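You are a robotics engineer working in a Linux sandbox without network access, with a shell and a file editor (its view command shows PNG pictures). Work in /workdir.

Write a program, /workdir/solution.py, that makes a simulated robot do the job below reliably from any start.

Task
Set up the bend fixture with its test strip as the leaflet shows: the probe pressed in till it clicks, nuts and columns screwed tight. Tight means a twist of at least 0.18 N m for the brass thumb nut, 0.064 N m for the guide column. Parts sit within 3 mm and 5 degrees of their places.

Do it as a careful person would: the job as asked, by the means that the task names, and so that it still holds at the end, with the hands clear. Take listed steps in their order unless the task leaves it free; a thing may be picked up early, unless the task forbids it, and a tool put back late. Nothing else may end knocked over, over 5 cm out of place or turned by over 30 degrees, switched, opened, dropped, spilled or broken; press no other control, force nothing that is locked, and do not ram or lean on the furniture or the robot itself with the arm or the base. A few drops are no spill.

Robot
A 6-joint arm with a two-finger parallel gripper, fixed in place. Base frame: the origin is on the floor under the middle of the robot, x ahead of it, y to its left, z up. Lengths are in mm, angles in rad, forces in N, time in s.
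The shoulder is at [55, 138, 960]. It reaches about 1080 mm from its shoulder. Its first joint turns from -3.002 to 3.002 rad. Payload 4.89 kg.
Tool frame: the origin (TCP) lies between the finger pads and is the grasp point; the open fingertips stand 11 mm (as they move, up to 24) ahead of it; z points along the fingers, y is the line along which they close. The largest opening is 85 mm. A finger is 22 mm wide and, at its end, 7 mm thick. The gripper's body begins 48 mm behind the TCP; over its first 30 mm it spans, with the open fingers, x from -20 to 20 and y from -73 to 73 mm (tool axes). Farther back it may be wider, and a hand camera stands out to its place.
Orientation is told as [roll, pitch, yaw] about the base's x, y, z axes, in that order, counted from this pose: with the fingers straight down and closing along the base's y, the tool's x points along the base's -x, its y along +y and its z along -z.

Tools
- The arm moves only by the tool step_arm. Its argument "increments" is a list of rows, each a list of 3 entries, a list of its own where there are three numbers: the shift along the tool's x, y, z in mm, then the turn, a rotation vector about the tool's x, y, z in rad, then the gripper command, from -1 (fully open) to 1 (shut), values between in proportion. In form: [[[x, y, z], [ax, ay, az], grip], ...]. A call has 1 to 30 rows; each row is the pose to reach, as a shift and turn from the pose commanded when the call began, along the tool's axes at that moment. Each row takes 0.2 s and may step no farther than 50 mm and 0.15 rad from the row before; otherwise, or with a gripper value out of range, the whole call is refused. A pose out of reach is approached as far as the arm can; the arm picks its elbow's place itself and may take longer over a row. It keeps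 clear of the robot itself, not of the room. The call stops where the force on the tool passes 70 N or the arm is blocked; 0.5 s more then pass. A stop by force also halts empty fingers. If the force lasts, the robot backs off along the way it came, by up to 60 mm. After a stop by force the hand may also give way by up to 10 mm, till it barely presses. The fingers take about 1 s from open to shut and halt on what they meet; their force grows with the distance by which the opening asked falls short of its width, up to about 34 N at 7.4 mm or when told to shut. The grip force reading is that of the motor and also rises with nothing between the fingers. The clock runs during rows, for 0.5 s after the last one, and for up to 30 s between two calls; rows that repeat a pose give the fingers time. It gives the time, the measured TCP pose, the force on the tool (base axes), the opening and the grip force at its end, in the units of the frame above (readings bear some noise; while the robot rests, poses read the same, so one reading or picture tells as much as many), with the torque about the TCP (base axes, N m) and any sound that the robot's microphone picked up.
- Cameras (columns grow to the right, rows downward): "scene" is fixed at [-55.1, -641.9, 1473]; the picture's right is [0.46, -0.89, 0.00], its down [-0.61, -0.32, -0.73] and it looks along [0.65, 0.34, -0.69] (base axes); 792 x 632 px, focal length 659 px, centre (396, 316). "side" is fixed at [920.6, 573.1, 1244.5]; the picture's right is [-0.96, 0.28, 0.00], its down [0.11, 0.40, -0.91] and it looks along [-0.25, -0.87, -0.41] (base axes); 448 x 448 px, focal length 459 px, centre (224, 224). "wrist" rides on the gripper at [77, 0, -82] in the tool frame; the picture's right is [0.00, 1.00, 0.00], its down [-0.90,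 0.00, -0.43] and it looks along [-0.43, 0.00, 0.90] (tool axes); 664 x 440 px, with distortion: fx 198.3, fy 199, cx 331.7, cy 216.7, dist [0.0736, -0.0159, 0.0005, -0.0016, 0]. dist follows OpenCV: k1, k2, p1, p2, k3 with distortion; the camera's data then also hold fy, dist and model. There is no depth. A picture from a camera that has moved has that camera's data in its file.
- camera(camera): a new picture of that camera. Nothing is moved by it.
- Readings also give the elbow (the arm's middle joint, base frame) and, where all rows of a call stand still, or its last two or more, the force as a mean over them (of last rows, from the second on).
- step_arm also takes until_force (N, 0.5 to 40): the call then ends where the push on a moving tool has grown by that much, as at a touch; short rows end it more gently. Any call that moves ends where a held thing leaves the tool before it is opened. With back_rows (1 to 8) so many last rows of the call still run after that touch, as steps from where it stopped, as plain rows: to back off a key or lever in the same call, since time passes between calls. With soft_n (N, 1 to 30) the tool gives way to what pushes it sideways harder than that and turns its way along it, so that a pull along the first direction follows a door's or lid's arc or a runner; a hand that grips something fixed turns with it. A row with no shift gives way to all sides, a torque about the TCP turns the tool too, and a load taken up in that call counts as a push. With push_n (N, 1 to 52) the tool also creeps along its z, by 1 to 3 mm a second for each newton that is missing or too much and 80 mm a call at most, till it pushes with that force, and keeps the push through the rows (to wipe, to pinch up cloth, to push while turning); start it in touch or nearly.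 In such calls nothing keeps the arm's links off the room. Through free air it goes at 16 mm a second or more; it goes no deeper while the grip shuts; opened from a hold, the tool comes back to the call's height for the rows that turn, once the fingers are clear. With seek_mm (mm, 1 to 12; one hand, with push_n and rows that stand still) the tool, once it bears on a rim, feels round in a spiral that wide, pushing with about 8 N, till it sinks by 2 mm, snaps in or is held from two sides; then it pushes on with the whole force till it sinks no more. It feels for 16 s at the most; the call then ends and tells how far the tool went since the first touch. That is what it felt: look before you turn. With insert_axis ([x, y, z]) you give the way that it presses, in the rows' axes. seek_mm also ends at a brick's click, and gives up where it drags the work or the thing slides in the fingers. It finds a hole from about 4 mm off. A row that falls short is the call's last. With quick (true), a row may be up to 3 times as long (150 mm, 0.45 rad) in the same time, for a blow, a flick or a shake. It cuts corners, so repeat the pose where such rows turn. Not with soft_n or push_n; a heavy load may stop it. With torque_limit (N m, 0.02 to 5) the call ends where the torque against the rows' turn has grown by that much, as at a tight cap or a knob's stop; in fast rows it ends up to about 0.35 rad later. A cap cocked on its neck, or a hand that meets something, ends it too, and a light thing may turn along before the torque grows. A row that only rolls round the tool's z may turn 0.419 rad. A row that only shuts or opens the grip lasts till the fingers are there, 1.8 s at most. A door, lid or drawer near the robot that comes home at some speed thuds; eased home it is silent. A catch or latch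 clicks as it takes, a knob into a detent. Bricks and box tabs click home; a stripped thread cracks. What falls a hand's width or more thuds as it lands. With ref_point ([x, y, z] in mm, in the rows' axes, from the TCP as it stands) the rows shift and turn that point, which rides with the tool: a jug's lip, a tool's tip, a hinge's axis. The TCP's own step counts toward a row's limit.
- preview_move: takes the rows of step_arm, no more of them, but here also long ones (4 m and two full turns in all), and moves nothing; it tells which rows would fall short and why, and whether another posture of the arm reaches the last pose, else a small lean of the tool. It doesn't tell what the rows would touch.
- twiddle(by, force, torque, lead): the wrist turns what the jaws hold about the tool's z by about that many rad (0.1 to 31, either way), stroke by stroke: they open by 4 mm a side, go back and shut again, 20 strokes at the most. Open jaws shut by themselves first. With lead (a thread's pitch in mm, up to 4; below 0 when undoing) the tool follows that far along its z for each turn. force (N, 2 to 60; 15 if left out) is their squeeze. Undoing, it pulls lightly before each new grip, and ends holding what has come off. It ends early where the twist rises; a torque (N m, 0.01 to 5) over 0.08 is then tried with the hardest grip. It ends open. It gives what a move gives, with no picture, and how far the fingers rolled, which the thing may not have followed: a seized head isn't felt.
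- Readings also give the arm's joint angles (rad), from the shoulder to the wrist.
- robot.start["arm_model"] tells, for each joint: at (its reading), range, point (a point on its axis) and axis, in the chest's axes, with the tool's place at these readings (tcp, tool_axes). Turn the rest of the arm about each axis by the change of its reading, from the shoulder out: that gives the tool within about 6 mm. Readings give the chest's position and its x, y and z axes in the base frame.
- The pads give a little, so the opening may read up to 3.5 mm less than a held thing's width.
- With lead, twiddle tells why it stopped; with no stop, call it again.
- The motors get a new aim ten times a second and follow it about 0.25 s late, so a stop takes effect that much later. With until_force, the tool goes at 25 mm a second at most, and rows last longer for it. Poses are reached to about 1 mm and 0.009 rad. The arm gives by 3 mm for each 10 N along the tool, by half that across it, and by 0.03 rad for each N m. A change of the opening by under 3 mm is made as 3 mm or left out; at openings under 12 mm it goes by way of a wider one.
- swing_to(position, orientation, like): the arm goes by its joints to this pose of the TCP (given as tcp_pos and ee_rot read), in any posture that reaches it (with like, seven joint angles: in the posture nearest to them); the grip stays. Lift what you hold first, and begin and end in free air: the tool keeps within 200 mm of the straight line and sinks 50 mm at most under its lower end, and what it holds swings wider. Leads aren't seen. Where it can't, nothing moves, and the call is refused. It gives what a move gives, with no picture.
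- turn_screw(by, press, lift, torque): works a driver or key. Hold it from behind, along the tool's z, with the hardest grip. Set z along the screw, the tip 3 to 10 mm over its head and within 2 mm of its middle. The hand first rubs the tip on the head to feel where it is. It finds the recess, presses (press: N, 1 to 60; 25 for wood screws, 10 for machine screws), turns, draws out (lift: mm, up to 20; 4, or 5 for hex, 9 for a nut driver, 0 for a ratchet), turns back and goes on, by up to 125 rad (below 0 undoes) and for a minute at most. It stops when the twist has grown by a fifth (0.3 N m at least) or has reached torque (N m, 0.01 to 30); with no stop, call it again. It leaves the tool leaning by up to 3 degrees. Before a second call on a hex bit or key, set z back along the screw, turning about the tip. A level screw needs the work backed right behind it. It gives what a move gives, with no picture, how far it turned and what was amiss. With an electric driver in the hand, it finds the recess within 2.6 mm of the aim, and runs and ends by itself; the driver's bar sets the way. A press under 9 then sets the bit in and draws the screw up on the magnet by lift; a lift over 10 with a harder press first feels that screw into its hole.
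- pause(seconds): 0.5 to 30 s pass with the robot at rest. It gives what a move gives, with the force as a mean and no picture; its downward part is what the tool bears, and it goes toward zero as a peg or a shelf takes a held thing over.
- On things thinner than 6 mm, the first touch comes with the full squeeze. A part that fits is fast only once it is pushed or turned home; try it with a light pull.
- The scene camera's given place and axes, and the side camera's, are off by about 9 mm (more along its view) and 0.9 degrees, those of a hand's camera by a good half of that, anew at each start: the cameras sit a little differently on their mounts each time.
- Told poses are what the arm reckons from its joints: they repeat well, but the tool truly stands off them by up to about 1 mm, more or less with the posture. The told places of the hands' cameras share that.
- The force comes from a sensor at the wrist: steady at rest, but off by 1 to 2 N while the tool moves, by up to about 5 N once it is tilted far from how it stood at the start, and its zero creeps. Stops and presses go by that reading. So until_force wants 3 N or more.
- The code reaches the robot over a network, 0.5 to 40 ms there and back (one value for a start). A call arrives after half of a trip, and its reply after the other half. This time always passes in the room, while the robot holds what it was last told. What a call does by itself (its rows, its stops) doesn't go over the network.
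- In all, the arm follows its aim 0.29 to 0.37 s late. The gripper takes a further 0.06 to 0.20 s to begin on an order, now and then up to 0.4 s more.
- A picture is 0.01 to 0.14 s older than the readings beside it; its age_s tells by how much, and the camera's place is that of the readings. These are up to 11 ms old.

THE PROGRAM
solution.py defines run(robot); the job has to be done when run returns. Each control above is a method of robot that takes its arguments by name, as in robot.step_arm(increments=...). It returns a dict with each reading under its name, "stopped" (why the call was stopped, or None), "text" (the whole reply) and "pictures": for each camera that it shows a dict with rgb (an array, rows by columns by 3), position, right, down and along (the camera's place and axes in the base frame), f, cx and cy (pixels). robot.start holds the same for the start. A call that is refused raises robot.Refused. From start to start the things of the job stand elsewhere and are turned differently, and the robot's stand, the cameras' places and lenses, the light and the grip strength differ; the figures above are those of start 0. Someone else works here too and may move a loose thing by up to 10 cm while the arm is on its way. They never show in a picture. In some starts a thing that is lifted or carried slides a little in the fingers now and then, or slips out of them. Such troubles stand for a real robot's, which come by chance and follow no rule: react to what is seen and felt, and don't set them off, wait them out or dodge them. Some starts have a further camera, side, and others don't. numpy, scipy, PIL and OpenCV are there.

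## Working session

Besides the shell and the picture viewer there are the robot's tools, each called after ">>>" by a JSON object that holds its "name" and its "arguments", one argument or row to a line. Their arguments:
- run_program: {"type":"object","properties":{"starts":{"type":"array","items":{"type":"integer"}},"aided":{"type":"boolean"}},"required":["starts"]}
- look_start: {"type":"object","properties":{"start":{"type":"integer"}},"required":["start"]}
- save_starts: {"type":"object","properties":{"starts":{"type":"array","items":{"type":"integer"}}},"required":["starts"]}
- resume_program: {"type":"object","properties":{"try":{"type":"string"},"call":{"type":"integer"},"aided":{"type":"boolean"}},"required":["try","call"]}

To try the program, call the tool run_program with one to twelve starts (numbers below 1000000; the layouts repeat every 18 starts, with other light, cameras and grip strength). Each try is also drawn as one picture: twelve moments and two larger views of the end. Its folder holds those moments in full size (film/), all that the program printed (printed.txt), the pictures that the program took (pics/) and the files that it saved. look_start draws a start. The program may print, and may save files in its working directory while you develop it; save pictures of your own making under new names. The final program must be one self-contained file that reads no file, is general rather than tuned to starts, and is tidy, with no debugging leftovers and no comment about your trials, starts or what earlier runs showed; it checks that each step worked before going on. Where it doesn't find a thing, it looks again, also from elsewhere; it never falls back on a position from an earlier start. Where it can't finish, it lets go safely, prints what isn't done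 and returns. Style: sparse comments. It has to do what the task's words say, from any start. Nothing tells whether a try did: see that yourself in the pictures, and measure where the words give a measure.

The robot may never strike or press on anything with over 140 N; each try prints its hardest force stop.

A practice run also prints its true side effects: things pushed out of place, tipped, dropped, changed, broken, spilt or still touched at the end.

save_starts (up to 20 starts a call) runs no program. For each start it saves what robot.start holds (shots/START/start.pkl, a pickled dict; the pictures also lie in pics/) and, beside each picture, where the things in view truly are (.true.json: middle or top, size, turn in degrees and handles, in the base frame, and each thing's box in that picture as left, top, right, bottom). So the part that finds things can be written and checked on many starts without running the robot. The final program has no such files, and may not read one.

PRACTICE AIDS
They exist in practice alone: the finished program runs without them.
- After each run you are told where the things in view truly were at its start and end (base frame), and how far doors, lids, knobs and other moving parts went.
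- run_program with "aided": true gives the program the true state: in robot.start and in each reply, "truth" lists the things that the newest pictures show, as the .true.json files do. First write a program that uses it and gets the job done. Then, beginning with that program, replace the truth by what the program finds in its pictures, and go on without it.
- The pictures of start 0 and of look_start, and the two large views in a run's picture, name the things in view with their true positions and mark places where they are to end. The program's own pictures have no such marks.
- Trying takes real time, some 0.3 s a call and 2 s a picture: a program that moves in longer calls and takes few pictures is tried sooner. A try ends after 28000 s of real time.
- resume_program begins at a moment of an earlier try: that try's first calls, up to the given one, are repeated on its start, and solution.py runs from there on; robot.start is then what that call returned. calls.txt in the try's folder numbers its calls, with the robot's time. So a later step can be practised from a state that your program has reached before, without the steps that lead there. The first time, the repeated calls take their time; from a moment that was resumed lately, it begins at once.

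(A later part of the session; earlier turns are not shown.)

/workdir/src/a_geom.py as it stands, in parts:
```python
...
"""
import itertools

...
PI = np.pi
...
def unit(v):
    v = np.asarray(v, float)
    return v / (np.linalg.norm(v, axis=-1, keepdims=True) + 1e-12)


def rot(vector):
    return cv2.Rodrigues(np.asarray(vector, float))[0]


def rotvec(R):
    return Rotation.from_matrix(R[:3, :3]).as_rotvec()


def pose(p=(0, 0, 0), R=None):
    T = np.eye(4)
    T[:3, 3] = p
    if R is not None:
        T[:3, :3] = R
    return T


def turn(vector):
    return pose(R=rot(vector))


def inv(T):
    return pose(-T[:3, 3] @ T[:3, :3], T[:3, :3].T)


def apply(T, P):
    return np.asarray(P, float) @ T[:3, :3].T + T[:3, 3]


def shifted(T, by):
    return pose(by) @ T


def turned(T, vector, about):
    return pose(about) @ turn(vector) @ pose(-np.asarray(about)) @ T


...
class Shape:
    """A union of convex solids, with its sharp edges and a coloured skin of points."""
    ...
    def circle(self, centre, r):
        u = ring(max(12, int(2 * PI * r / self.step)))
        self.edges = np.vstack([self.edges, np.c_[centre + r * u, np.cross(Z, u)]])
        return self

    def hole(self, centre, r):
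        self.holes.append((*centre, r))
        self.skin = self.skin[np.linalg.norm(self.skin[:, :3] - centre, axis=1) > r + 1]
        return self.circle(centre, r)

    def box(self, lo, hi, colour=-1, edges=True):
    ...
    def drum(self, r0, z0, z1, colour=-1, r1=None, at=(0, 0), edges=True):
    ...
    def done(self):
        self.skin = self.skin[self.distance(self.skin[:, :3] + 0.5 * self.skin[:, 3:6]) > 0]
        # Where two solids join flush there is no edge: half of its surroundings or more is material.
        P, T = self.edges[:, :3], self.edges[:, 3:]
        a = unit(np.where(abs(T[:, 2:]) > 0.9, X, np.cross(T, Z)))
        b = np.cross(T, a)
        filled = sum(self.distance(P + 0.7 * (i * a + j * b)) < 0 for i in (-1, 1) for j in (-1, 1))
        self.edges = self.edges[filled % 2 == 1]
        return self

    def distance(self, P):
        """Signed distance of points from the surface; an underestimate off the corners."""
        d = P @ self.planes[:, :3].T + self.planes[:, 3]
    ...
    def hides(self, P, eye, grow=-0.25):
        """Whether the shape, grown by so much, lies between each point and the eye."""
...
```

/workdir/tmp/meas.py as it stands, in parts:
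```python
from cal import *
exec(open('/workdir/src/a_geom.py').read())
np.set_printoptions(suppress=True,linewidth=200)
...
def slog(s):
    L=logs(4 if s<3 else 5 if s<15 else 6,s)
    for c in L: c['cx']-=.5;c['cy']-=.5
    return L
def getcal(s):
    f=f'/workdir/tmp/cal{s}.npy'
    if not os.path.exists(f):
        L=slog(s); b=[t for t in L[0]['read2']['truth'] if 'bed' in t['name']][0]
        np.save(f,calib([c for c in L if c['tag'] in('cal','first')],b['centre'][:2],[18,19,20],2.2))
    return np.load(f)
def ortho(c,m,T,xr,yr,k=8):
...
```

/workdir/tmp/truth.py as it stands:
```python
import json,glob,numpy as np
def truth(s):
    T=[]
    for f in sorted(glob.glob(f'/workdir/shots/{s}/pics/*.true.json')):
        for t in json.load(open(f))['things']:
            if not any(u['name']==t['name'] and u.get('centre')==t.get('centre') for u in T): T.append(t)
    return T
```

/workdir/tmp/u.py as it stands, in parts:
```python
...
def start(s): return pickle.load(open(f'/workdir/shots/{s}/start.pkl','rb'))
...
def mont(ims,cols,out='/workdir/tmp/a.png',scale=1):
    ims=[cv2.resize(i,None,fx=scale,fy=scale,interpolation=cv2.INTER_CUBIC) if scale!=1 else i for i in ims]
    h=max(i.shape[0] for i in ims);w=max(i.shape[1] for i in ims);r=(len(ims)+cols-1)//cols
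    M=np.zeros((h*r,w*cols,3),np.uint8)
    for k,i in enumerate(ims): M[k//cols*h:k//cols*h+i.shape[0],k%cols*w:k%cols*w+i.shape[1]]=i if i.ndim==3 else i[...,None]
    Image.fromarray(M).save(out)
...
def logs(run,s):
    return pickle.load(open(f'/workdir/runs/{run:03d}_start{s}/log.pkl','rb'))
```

View /workdir/tmp/a.png

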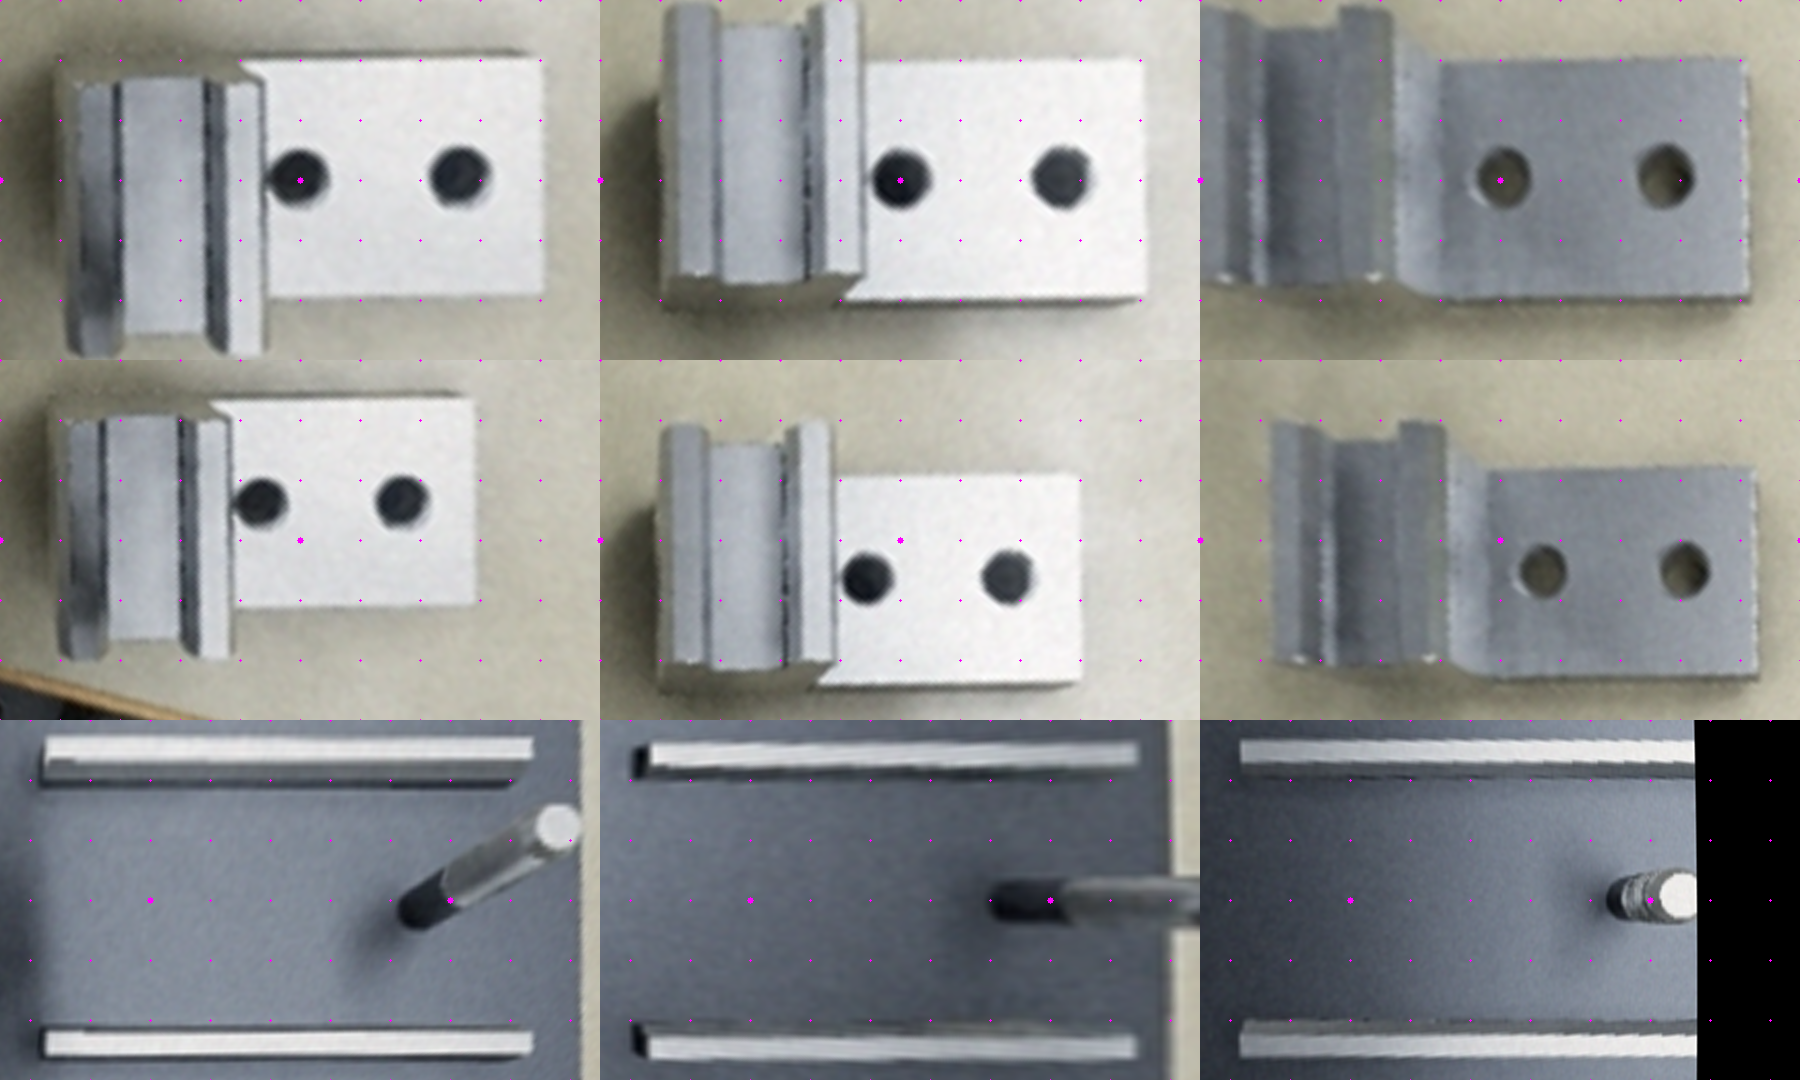

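```bash
cd /workdir; cat > tmp/m2.py <<'E'
from meas import *
s=6;m=getcal(s);L=[c for c in slog(s) if c['tag']=='sur']
B=pose(m[10:13],rot(m[15]*Z))@pose((0,0,-14))
ims=[]
for i,xr in ((4,(-420,-190)),(1,(-420,-190)),(6,(190,420)),(9,(190,420))):
    ims.append(ortho(L[i],m,B,xr,(-200,200),2.2)[:870,:500])
mont(ims,4)
# gripper from the fixed cameras
ims=[]
for s,cam in ((2,'scene'),(9,'scene'),(12,'scene'),(5,'scene'),(0,'side'),(17,'side'),(13,'side'),(12,'side')):
    d=start(s);c=d['pictures'][cam];p=np.array(d['tcp_pos']);T=pose(p,np.diag([-1.,1,-1]))
    e=unit(T[:3,:3].T@(c['position']-p))
    P=T@(pose(R=np.array([X,-Z,Y]).T) if abs(e[1])>abs(e[0]) else pose(R=np.array([Y,-Z,-X]).T))
    c=dict(c);c['dist']=np.zeros(5);c['fy']=c['f']
    im=ortho(c,np.zeros(6),P,(-125,125),(-50,200),2); im=(255*(im/255.)**.55).astype(np.uint8); ims.append(im); print(s,cam,e.round(2))
mont(ims,4,'/workdir/tmp/b.png')
E
python3 tmp/m2.py
```

```text
2 scene [-0.23  0.92 -0.31]
9 scene [-0.07  0.93 -0.36]
12 scene [-0.14  0.79 -0.6 ]
5 scene [-0.37  0.67 -0.64]
0 side [-0.6   0.74 -0.29]
17 side [-0.06  0.99 -0.08]
13 side [ 0.88 -0.37 -0.29]
12 side [ 0.94 -0.33 -0.1 ]
```

View /workdir/tmp/a.png

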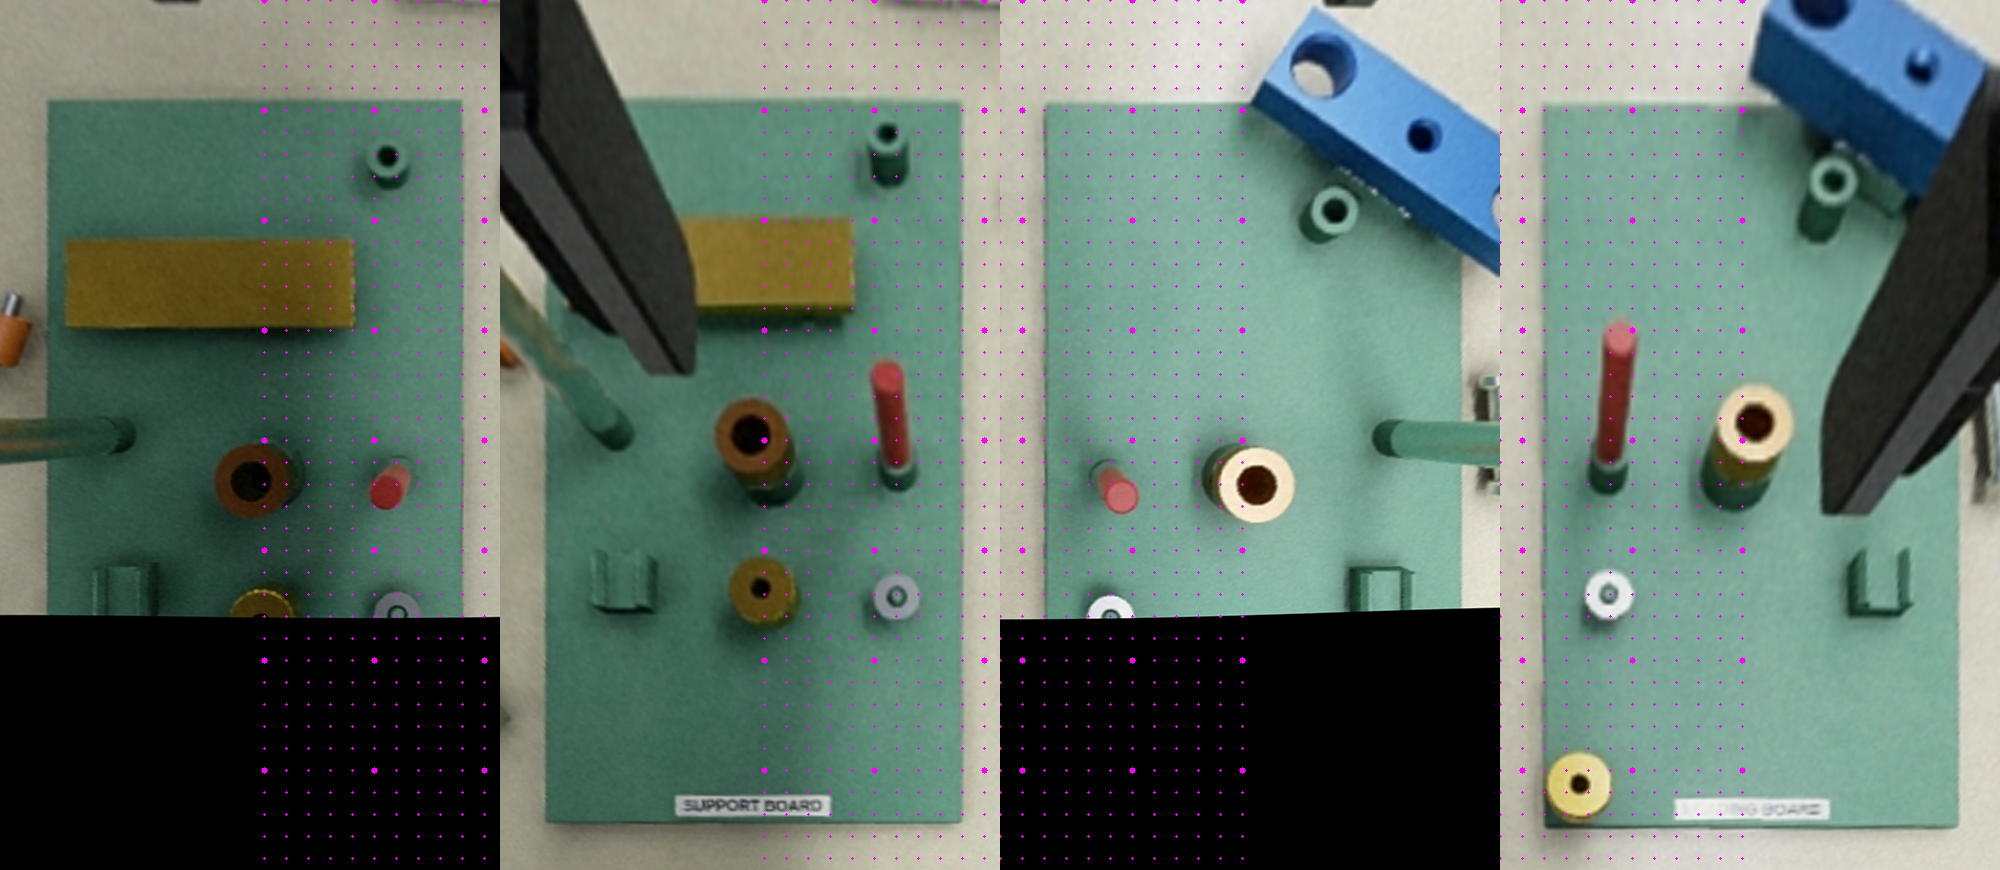

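View /workdir/tmp/b.png

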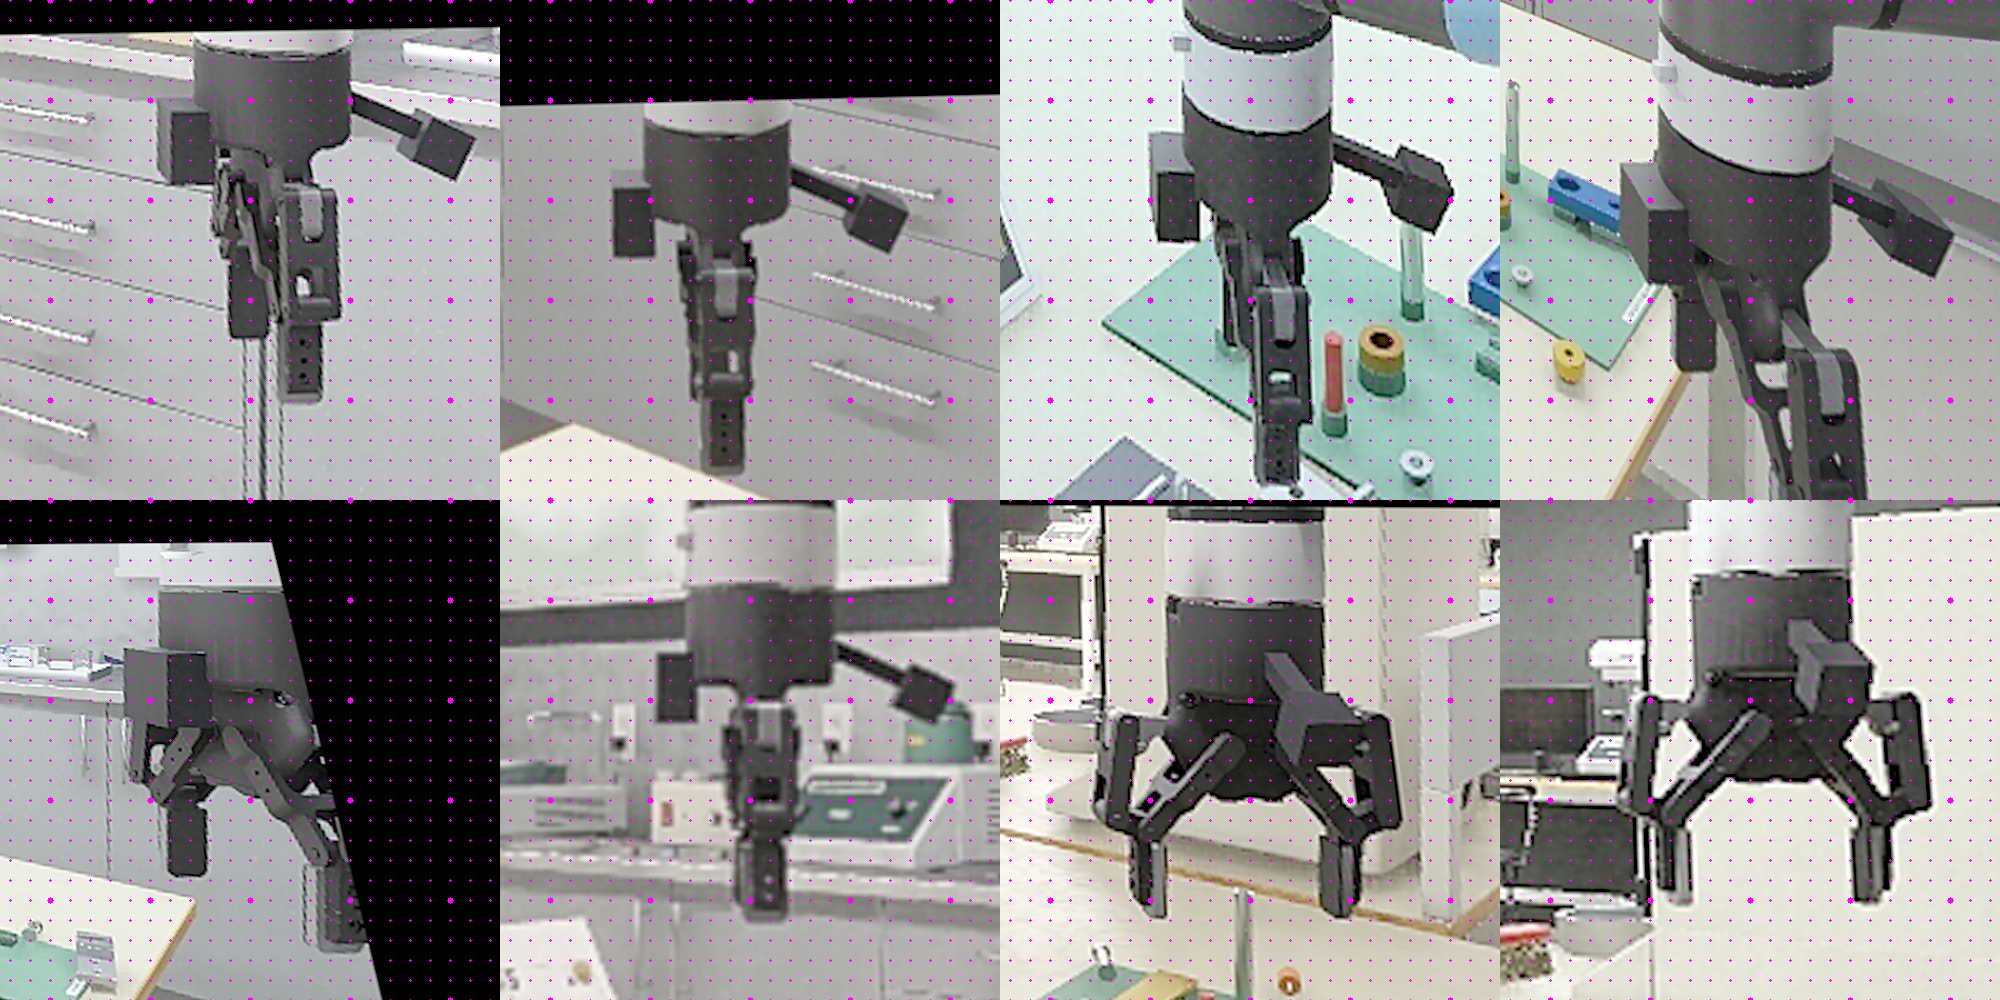

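```bash
cd /workdir; cat > src/b_shapes.py <<'E'

# ---------------------------------------------------------------- the things of the job

TABLE, GREEN, BLUE, RED, ORANGE, BRASS, STEEL, BLACK, BRONZE = range(9)
BED_TOP, BOARD_TOP, STUD_X, COLUMN_Y = 20.0, 6.0, 97.5, 49.0
STUD_HOLE, PIN_HOLE, GROOVE = 26.5, 0.0, -25.5


def bed_shape():
    bed = Shape(5).box((-125, -66, 0), (125, 66, BED_TOP), BLACK)
    for i in (-1, 1):
        bed.drum(4, BED_TOP, 46, at=(i * STUD_X, 0))
        for j in (-1, 1):
            bed.box((i * 32, j * 22.3, BED_TOP), (i * 112, j * 26.3, BED_TOP + 5))
    for y in (-COLUMN_Y, 0, COLUMN_Y):
        bed.hole((0, y, BED_TOP), 5.2)
    return bed.done()


def board_shape(side):
    """A kit board with its holders; side is the way along x that leads away from the bed."""
    board = Shape(8).box((-94, -164, 0), (94, 164, BOARD_TOP), GREEN)
    board.drum(10, BOARD_TOP, 20, at=(33, 113) if side > 0 else (62, 136), edges=False)
    board.box((side * 45, -81, BOARD_TOP), (side * 71, -55, 22), edges=False)
    for kind, r, top in (("washer", 6, 14), ("pin", 8, 20), ("bush", 15, 20), ("column", 8, 20)):
        x, y, _ = HOLDERS[kind]
        board.drum(r, BOARD_TOP, top, at=(side * x, y), edges=False)
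    return board.done()


HOLDERS = {"washer": (-65, -66, 13.6), "pin": (-65, -6, 10.8), "bush": (-7, -6, 7),
           "column": (62.5, 12, 7), "strip": (16, 78, 13.8)}

SHAPES = {
    "probe": Shape().drum(4.2, 0, 10, STEEL).drum(10, 10, 32, ORANGE).drum(2, 32, 44, STEEL).done(),
    "block": (Shape().box((-40.5, -20, 0), (40.5, 20, 10), STEEL).box((-40.5, -20, 10), (-10.5, 20, 19), STEEL)
              .box((-40.5, -20, 19), (-33, 20, 30), STEEL).box((-18, -20, 19), (-10.5, 20, 30), STEEL)
              .hole((STUD_HOLE, 0, 10), 5.2).hole((PIN_HOLE, 0, 10), 5.2)
              .hole((STUD_HOLE, 0, 0), 5.2).done()),
    "washer": Shape(2.5).drum(10, 0, 3.2, STEEL).hole((0, 0, 3.2), 4.5).hole((0, 0, 0), 4.5).done(),
    "nut": (Shape().drum(8, 0, 8, BRASS).drum(13.8, 8, 21, BRASS)
            .hole((0, 0, 21), 4.3).hole((0, 0, 0), 4.3).done()),
    "roller": Shape().drum(9, -27, -22, STEEL).drum(7, -22, 22, STEEL).drum(9, 22, 27, STEEL).done(),
    "pin": Shape().drum(4, 0, 9).drum(6, 9, 55, RED).done(),
    "strip": Shape(4).box((-62, -19, 0), (62, 19, 5), BRASS).done(),
    "column": Shape().drum(4, 0, 12).drum(8, 12, 104).drum(8, 104, 107, STEEL, r1=6).done(),
    "head": (Shape(4).box((-18, -66, 14), (18, 66, 30), BLUE).box((-10, -22, 0), (10, 22, 14), edges=False)
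             .hole((0, 0, 30), 6.5).hole((0, -COLUMN_Y, 30), 13).hole((0, COLUMN_Y, 30), 13)
             .hole((0, -COLUMN_Y, 14), 13).hole((0, COLUMN_Y, 14), 13).done()),
    "bush": (Shape().drum(12, 0, 14, BRONZE).drum(15, 14, 26, BRONZE)
             .hole((0, 0, 26), 8.5).hole((0, 0, 0), 8.5).done()),
    "pad": Shape().drum(5.5, 0, 10, BLACK).drum(13, 10, 21, BLACK).drum(13, 21, 25, BLACK, r1=8.5).done(),
    "bed": bed_shape(),
}

E
python3 - <<'E'
s=open('/workdir/src/a_geom.py').read()
s=s.replace("""        self.holes.append((*centre, r))
        self.skin = self.skin[np.linalg.norm(self.skin[:, :3] - centre, axis=1) > r + 1]
        return self.circle(centre, r)
""","""        self.holes.append((np.array(centre, float), r))
        return self
""").replace("""        self.edges = self.edges[filled % 2 == 1]
""","""        self.edges = self.edges[filled % 2 == 1]
        for centre, r in self.holes:
            self.skin = self.skin[np.linalg.norm(self.skin[:, :3] - centre, axis=1) > r + 1]
            self.circle(centre, r)
""")
open('/workdir/src/a_geom.py','w').write(s)
E
cat > src/c_hand.py <<'E'

# ---------------------------------------------------------------- the hand

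DOWN = np.diag([-1.0, 1, -1])
CAMERA = pose((77, 0, -82), rot(-0.4450 * Y) @ rot(PI / 2 * Z))


def reach(width):
    """How far the fingertips stand ahead of the TCP at this opening."""
    return np.sqrt(57.5 ** 2 - (width / 2 - 5.7) ** 2) - 33.2


@functools.cache
def hand_shape(width):
    hand, half, tip = Shape(3.7), width / 2, reach(width)
    for s in (-1, 1):
        hand.step = 3.7
        hand.box((-11, s * half, tip), (11, s * (half + 7.5), tip - 38))
        hand.box((-8, s * (half + 7.5), tip - 5), (8, s * (half + 14), tip - 38))
        hand.step = 8
        hand.box((-19.5, s * (half + 1), tip - 38), (19.5, s * (half + 18), tip - 52))
        hand.box((-14, s * (half + 10), tip - 44), (14, s * (half + 32), tip - 64))
        hand.box((-20, s * 15, tip - 64), (20, s * (52 + 0.27 * width), -108))
    hand.box((-20, -30, -48), (20, 30, -105))
    hand.step = 11
    hand.drum(40, -200, -102)
    hand.box((-57, -22, -85), (-33, 22, -125))
    hand.box((35, -8, -98), (70, 8, -130)).box((66, -22, -80), (100, 22, -116))
    hand.points = np.vstack([hand.done().skin[:, :3], hand.corners, hand.edges[:, :3]])
    return hand

E
sed -i 's/^import itertools/import functools\nimport itertools/' src/a_geom.py
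cat > src/d_view.py <<'E'

# ---------------------------------------------------------------- pictures

class View:
    """A picture with its camera; mount corrects the camera's told place."""

    def __init__(self, picture, mount=None, width=None):
        axes = np.array([picture["right"], picture["down"], picture["along"]], float).T
        self.told = pose(picture["position"], Rotation.from_matrix(axes).as_matrix())
        self.rgb = np.asarray(picture["rgb"], np.float32)
        self.f = np.array([picture["f"], picture.get("fy") or picture["f"]], float)
        self.c = np.array([picture["cx"], picture["cy"]], float) - 0.5
        self.dist = np.zeros(5) if picture.get("dist") is None else np.array(picture["dist"], float)
        self.width = width
        self.mount(np.eye(4) if mount is None else mount)

    def mount(self, correction):
        self.pose = self.told @ correction
        self.eye = self.pose[:3, 3]
        self.tool = self.told @ inv(CAMERA)
        blocked = np.zeros(self.rgb.shape[:2], np.uint8)
        if self.width is not None:
            corners = apply(self.tool, hand_shape(round(self.width)).corners)
            for box in corners[:88].reshape(-1, 8, 3):
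                uv = self.project(box, clip=False)
                cv2.fillConvexPoly(blocked, cv2.convexHull(uv.round().astype(np.int32)), 1)
            blocked = cv2.dilate(blocked, np.ones((3, 3), np.uint8))
        blocked[:3] = blocked[-3:] = blocked[:, :3] = blocked[:, -3:] = 1
        self.free = blocked == 0

    def project(self, P, camera=None, clip=True):
        camera = self.pose if camera is None else camera
        Q = (P - camera[:3, 3]) @ camera[:3, :3]
        depth = np.maximum(Q[..., 2], 1.0)
        x, y = Q[..., 0] / depth, Q[..., 1] / depth
        k1, k2, p1, p2, k3 = self.dist
        r2 = np.minimum(x * x + y * y, 3.9)
        gain = 1 + r2 * (k1 + r2 * (k2 + r2 * k3))
        uv = np.stack([x * gain + 2 * p1 * x * y + p2 * (r2 + 2 * x * x),
                       y * gain + 2 * p2 * x * y + p1 * (r2 + 2 * y * y)], -1) * self.f + self.c
        return np.where((r2 < 3.9)[..., None], uv, -9.0) if clip else uv

    def at(self, image, uv):
        h, w = self.free.shape
        return image[np.clip(uv[..., 1] + 0.5, 0, h - 1).astype(int), np.clip(uv[..., 0] + 0.5, 0, w - 1).astype(int)]

    def sees(self, P):
        return self.at(self.free, self.project(P))

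    def contour(self, shape, T, others=()):
        """The visible edge points of a shape at pose T: own coordinates, pixels and pixel normals."""
        P, tangent = shape.contour(apply(inv(T), self.eye))
        world = apply(T, P)
        uv = self.project(world)
        along = self.project(apply(T, P + 0.1 * tangent)) - uv
        length = np.linalg.norm(along, axis=1) * np.linalg.norm(world - self.eye, axis=1) / self.f[0]
        keep = self.at(self.free, uv) & (length > 0.035) & ~self.covered(world, others)
        return P[keep], uv[keep], unit(along[keep] @ [[0, 1], [-1, 0]])

    def covered(self, P, others):
        hidden = np.zeros(len(P), bool)
        ray = unit(P - self.eye)
        for shape, T in others:
            near = np.linalg.norm(np.cross(ray, apply(T, shape.centre) - self.eye), axis=1) < shape.radius
            if near.any():
                hidden[near] |= shape.hides(apply(inv(T), P[near] - 4 * ray[near]), apply(inv(T), self.eye), 0.3)
        return hidden

    def edges(self, uv, normal, span):
        """The best edge within span pixels of each point along its normal: offset and strength."""
        s = np.arange(-np.ceil(span) - 1.5, np.ceil(span) + 1.6, 0.5)
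        line = uv[:, None] + normal[:, None] * s[:, None]
        side = (normal @ [[0, 1], [-1, 0]])[:, None]
        taps = [(line + k * side).astype(np.float32) for k in (-0.8, 0, 0.8)]
        light = (sum(cv2.remap(self.rgb, q, None, cv2.INTER_CUBIC) for q in taps).clip(1) / 765) ** 2.2
        step = (light[:, 2:] - light[:, :-2]) * 116 / (light.mean(1, keepdims=True) + 0.004) ** 0.545
        G = np.sqrt((step ** 2).mean(2))
        a, b, c = G[:, :-2], G[:, 1:-1], G[:, 2:]
        offset = s[2:-2] + 0.25 * (a - c) / np.minimum(a - 2 * b + c, -1e-6)
        strength = b ** 2 / (b ** 2 + 7.0 ** 2)
        merit = ((b >= a) & (b >= c)) * strength * b ** 0.3 * np.exp(-(s[2:-2] / span) ** 2)
        pick = np.arange(len(uv)), merit.argmax(1)
        found = merit[pick] > 0
        return offset[pick] * found, strength[pick] * found


def fit(shape, T, views, spans=(4, 3, 2, 1.5, 1), slack=(20, 20, 20, 0.5, 0.5, 0.5), others=(), axes=np.eye(3)):
    """Moves a shape till its edges lie on those in the views. Slack tells how far it may shift and turn."""
    moved, firm = np.zeros(6), np.diag(1 / np.square(slack))
    for span in spans:
        middle = apply(T, shape.centre)
        J, gaps, weights = [np.zeros((0, 6))], [[]], [[]]
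        for view in views:
            P, uv, normal = view.contour(shape, T, others)
            if len(P) > 3:
                world = apply(T, P)
                pull = np.stack([((view.project(world + 0.1 * e) - uv) * normal).sum(1) * 10 for e in (X, Y, Z)], 1)
                pull[abs(pull).max(1) > 20] = 0
                J.append(np.c_[pull @ axes, np.cross(world - middle, pull) @ axes])
                offset, strength = view.edges(uv, normal, span)
                gaps.append(offset)
                weights.append(strength)
        J, gaps, weights = np.vstack(J), np.concatenate(gaps), np.concatenate(weights)
        step = np.zeros(6)
        for scale in (0.8, 0.5, 0.35, 0.35):
            w = 2 * weights / (1 + ((gaps - J @ step) / (scale * span)) ** 2) ** 2 / span
            step = np.linalg.solve((J.T * w) @ J + firm, (J.T * w) @ gaps - firm @ moved)
        moved += step
        T = shifted(turned(T, axes @ step[3:], middle), axes @ step[:3])
    return T


def edge_support(shape, T, views, others=()):
    """The share of a shape's visible edges that the views bear out."""
    marks = [np.zeros(4)]
    for view in views:
        _, uv, normal = view.contour(shape, T, others)
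        if len(uv):
            offset, strength = view.edges(uv, normal, 1.5)
            marks.append(strength * np.exp(-(offset / 0.9) ** 2))
    return np.concatenate(marks).mean()


def calibrate(views, bed, mount, spans):
    """Finds the wrist camera's true mount and the bed's pose together, from views of the bed."""
    firm = np.diag(1 / np.square([8, 8, 12, 0.02, 0.02, 0.02, 50, 50, 50, 1]))
    for span in spans:
        J, gaps, weights = [], [], []
        for view in views:
            view.mount(mount)
            P, uv, normal = view.contour(SHAPES["bed"], bed)
            top = abs(P[:, 2] - BED_TOP) < 0.1
            top &= (abs(P[:, 0]) < 10) | (abs(P[:, 0]) > 120) | (abs(P[:, 1]) > 60)
            world, uv, normal = apply(bed, P[top]), uv[top], normal[top]
            pull = np.stack([((view.project(world + 0.1 * e) - uv) * normal).sum(1) * 10 for e in (X, Y, Z)], 1)
            pull[abs(pull).max(1) > 20] = 0
            R = view.pose[:3, :3]
            J.append(np.c_[-pull @ R, -np.cross(world - view.eye, pull) @ R,
                           pull, np.cross(world - bed[:3, 3], pull)[:, 2]])
            offset, strength = view.edges(uv, normal, span)
            gaps.append(offset)
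            weights.append(strength)
        J, gaps, weights = np.vstack(J), np.concatenate(gaps), np.concatenate(weights)
        moved, step = np.r_[mount[:3, 3], rotvec(mount), np.zeros(4)], np.zeros(10)
        for scale in (1, 0.6, 0.4, 0.3):
            w = weights / (1 + ((gaps - J @ step) / (scale * span)) ** 2)
            step = np.linalg.solve((J.T * w) @ J + firm, (J.T * w) @ gaps - firm @ moved)
        mount = mount @ pose(step[:3], rot(step[3:6]))
        bed = shifted(bed @ turn(step[9] * Z), step[6:9])
    for view in views:
        view.mount(mount)
    return mount, bed

E
cat > tmp/dev.py <<'E'
import sys,os,glob,time; sys.path.insert(0,'/workdir/tmp')
from u import *
from truth import truth
for f in sorted(glob.glob('/workdir/src/[a-w]_*.py')): exec(compile(open(f).read(),f,'exec'))
np.set_printoptions(suppress=True,linewidth=200,precision=2)
KIND={'bend fixture bed':'bed','support block':'block','thick washer':'washer','support roller':'roller','stop pin':'pin','bronze bush':'bush','brass test strip':'strip','loading head':'head','load pad':'pad','deflection probe':'probe','brass thumb nut':'nut','guide column':'column'}
def cal(s):
    m=np.load(f'/workdir/tmp/cal{s}.npy'); return pose(m[:3],rot(m[3:6])),pose(m[10:13]-[0,0,20],rot(m[15]*Z))
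def mkview(c,mount):
    v=View(c,mount,c['read']['grip_width']) if c.get('cam','wrist')=='wrist' else View(c); v.tag=c['tag']; return v
def sviews(s,tags=('sur',)):
    return [mkview(c,cal(s)[0]) for c in logs(4 if s<3 else 5 if s<15 else 6,s) if c['tag'] in tags]
def tpose(t):
    k=KIND[t['name']];S=SHAPES[k];R=rot(np.radians(t['yaw'])*Z)
    if k=='roller': R=R@rot(PI/2*X)
    elif t['tilt']>170: R=R@rot(PI*X)
    return pose(t['centre'],R)@pose(-S.centre)
def over(v,items,centre,r,size=300,others=()):
    u=v.project(np.array([centre,centre+v.pose[:3,0]*r],float)); rp=max(8,int(abs(u[1,0]-u[0,0]))); k=size/(2*rp); o=u[0]-rp
    im=cv2.warpAffine(v.rgb,np.array([[k,0,-o[0]*k],[0,k,-o[1]*k]]),(size,size),flags=cv2.INTER_CUBIC).clip(0,255).astype(np.uint8)
    for S,T in items:
        for q in (v.contour(S,T,others)[1]-o)*k: cv2.circle(im,(int(round(q[0]*4)),int(round(q[1]*4))),4,(255,0,255),-1,cv2.LINE_AA,2)
    return im
def whole(v,items,k=1.5):
    im=v.rgb.copy(); im[~v.free]=im[~v.free]*.8+[40,0,0]; im=cv2.resize(im.clip(0,255).astype(np.uint8),None,fx=k,fy=k,interpolation=cv2.INTER_CUBIC)
    for S,T in items:
        for q in (v.contour(S,T)[1]+.5)*k-.5: cv2.circle(im,(int(round(q[0]*4)),int(round(q[1]*4))),2,(255,0,255),-1,cv2.LINE_AA,2)
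    return im
E
cat > tmp/t1.py <<'E'
from dev import *
s=6;V=sviews(s,('sur','cal'));mount,bed=cal(s)
t0=time.time();m,b=calibrate(sviews(s,('cal','first')),shifted(bed,[2,2,2]),np.eye(4),(12,8,5,3,2,1.5,1));print(m[:3,3],mount[:3,3],b[:3,3],bed[:3,3],time.time()-t0)
ims=[]
items=[(KIND[t['name']],tpose(t)) for t in truth(s)]
items=[x for x in items if x[0] in('pin','bush','head','pad','nut','block')][2:]+[('column',bed@pose((304+62.5,2,7)))]
for k,T in items:
    S=SHAPES[k];c=apply(T,S.centre)
    W=sorted([v for v in V if v.sees(c)],key=lambda v:np.linalg.norm(v.eye-c))
    t0=time.time();F=fit(S,T,W[:4]);print(k,apply(F,S.centre)-c,np.degrees(rotvec(F@inv(T))),edge_support(S,F,W[:4]).round(2),round(time.time()-t0,3))
    ims+=[over(v,[(S,F)],c,S.radius*1.3,240) for v in (W[0],W[2],W[3])]
n=len(items);mont([ims[j*3+i] for i in range(3) for j in range(n)],n)
mont([whole(v,[],1) for v in sviews(s,('g50','g20','g85'))],3,'/workdir/tmp/b.png')
E
python3 tmp/t1.py
```

```text
[ 1.68 -0.62 -2.84] [ 1.63 -0.77 -2.84] [ 589.55 -244.53  740.81] [ 589.59 -244.53  740.67] 0.19089794158935547
bush [-0.68 -0.41  0.89] [0.69 0.01 0.06] 0.63 0.016
block [-0.96 -0.94  0.68] [-0.4   0.34  1.16] 0.49 0.026
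pin [-0.83  0.31  0.62] [ 0.68 -1.14 -0.01] 0.6 0.013
bush [-1.14  0.04  0.91] [1.11 0.68 0.  ] 0.62 0.015
head [-0.04 -0.69  0.23] [0.56 0.19 0.37] 0.71 0.02
pad [-0.47 -0.4   0.89] [0.3  0.52 0.09] 0.67 0.016
nut [-1.06 -0.22  1.1 ] [ 1.76  0.46 -0.03] 0.6 0.014
column [-0.63  0.61  1.99] [ 0.27 -0.77  0.09] 0.54 0.018
```

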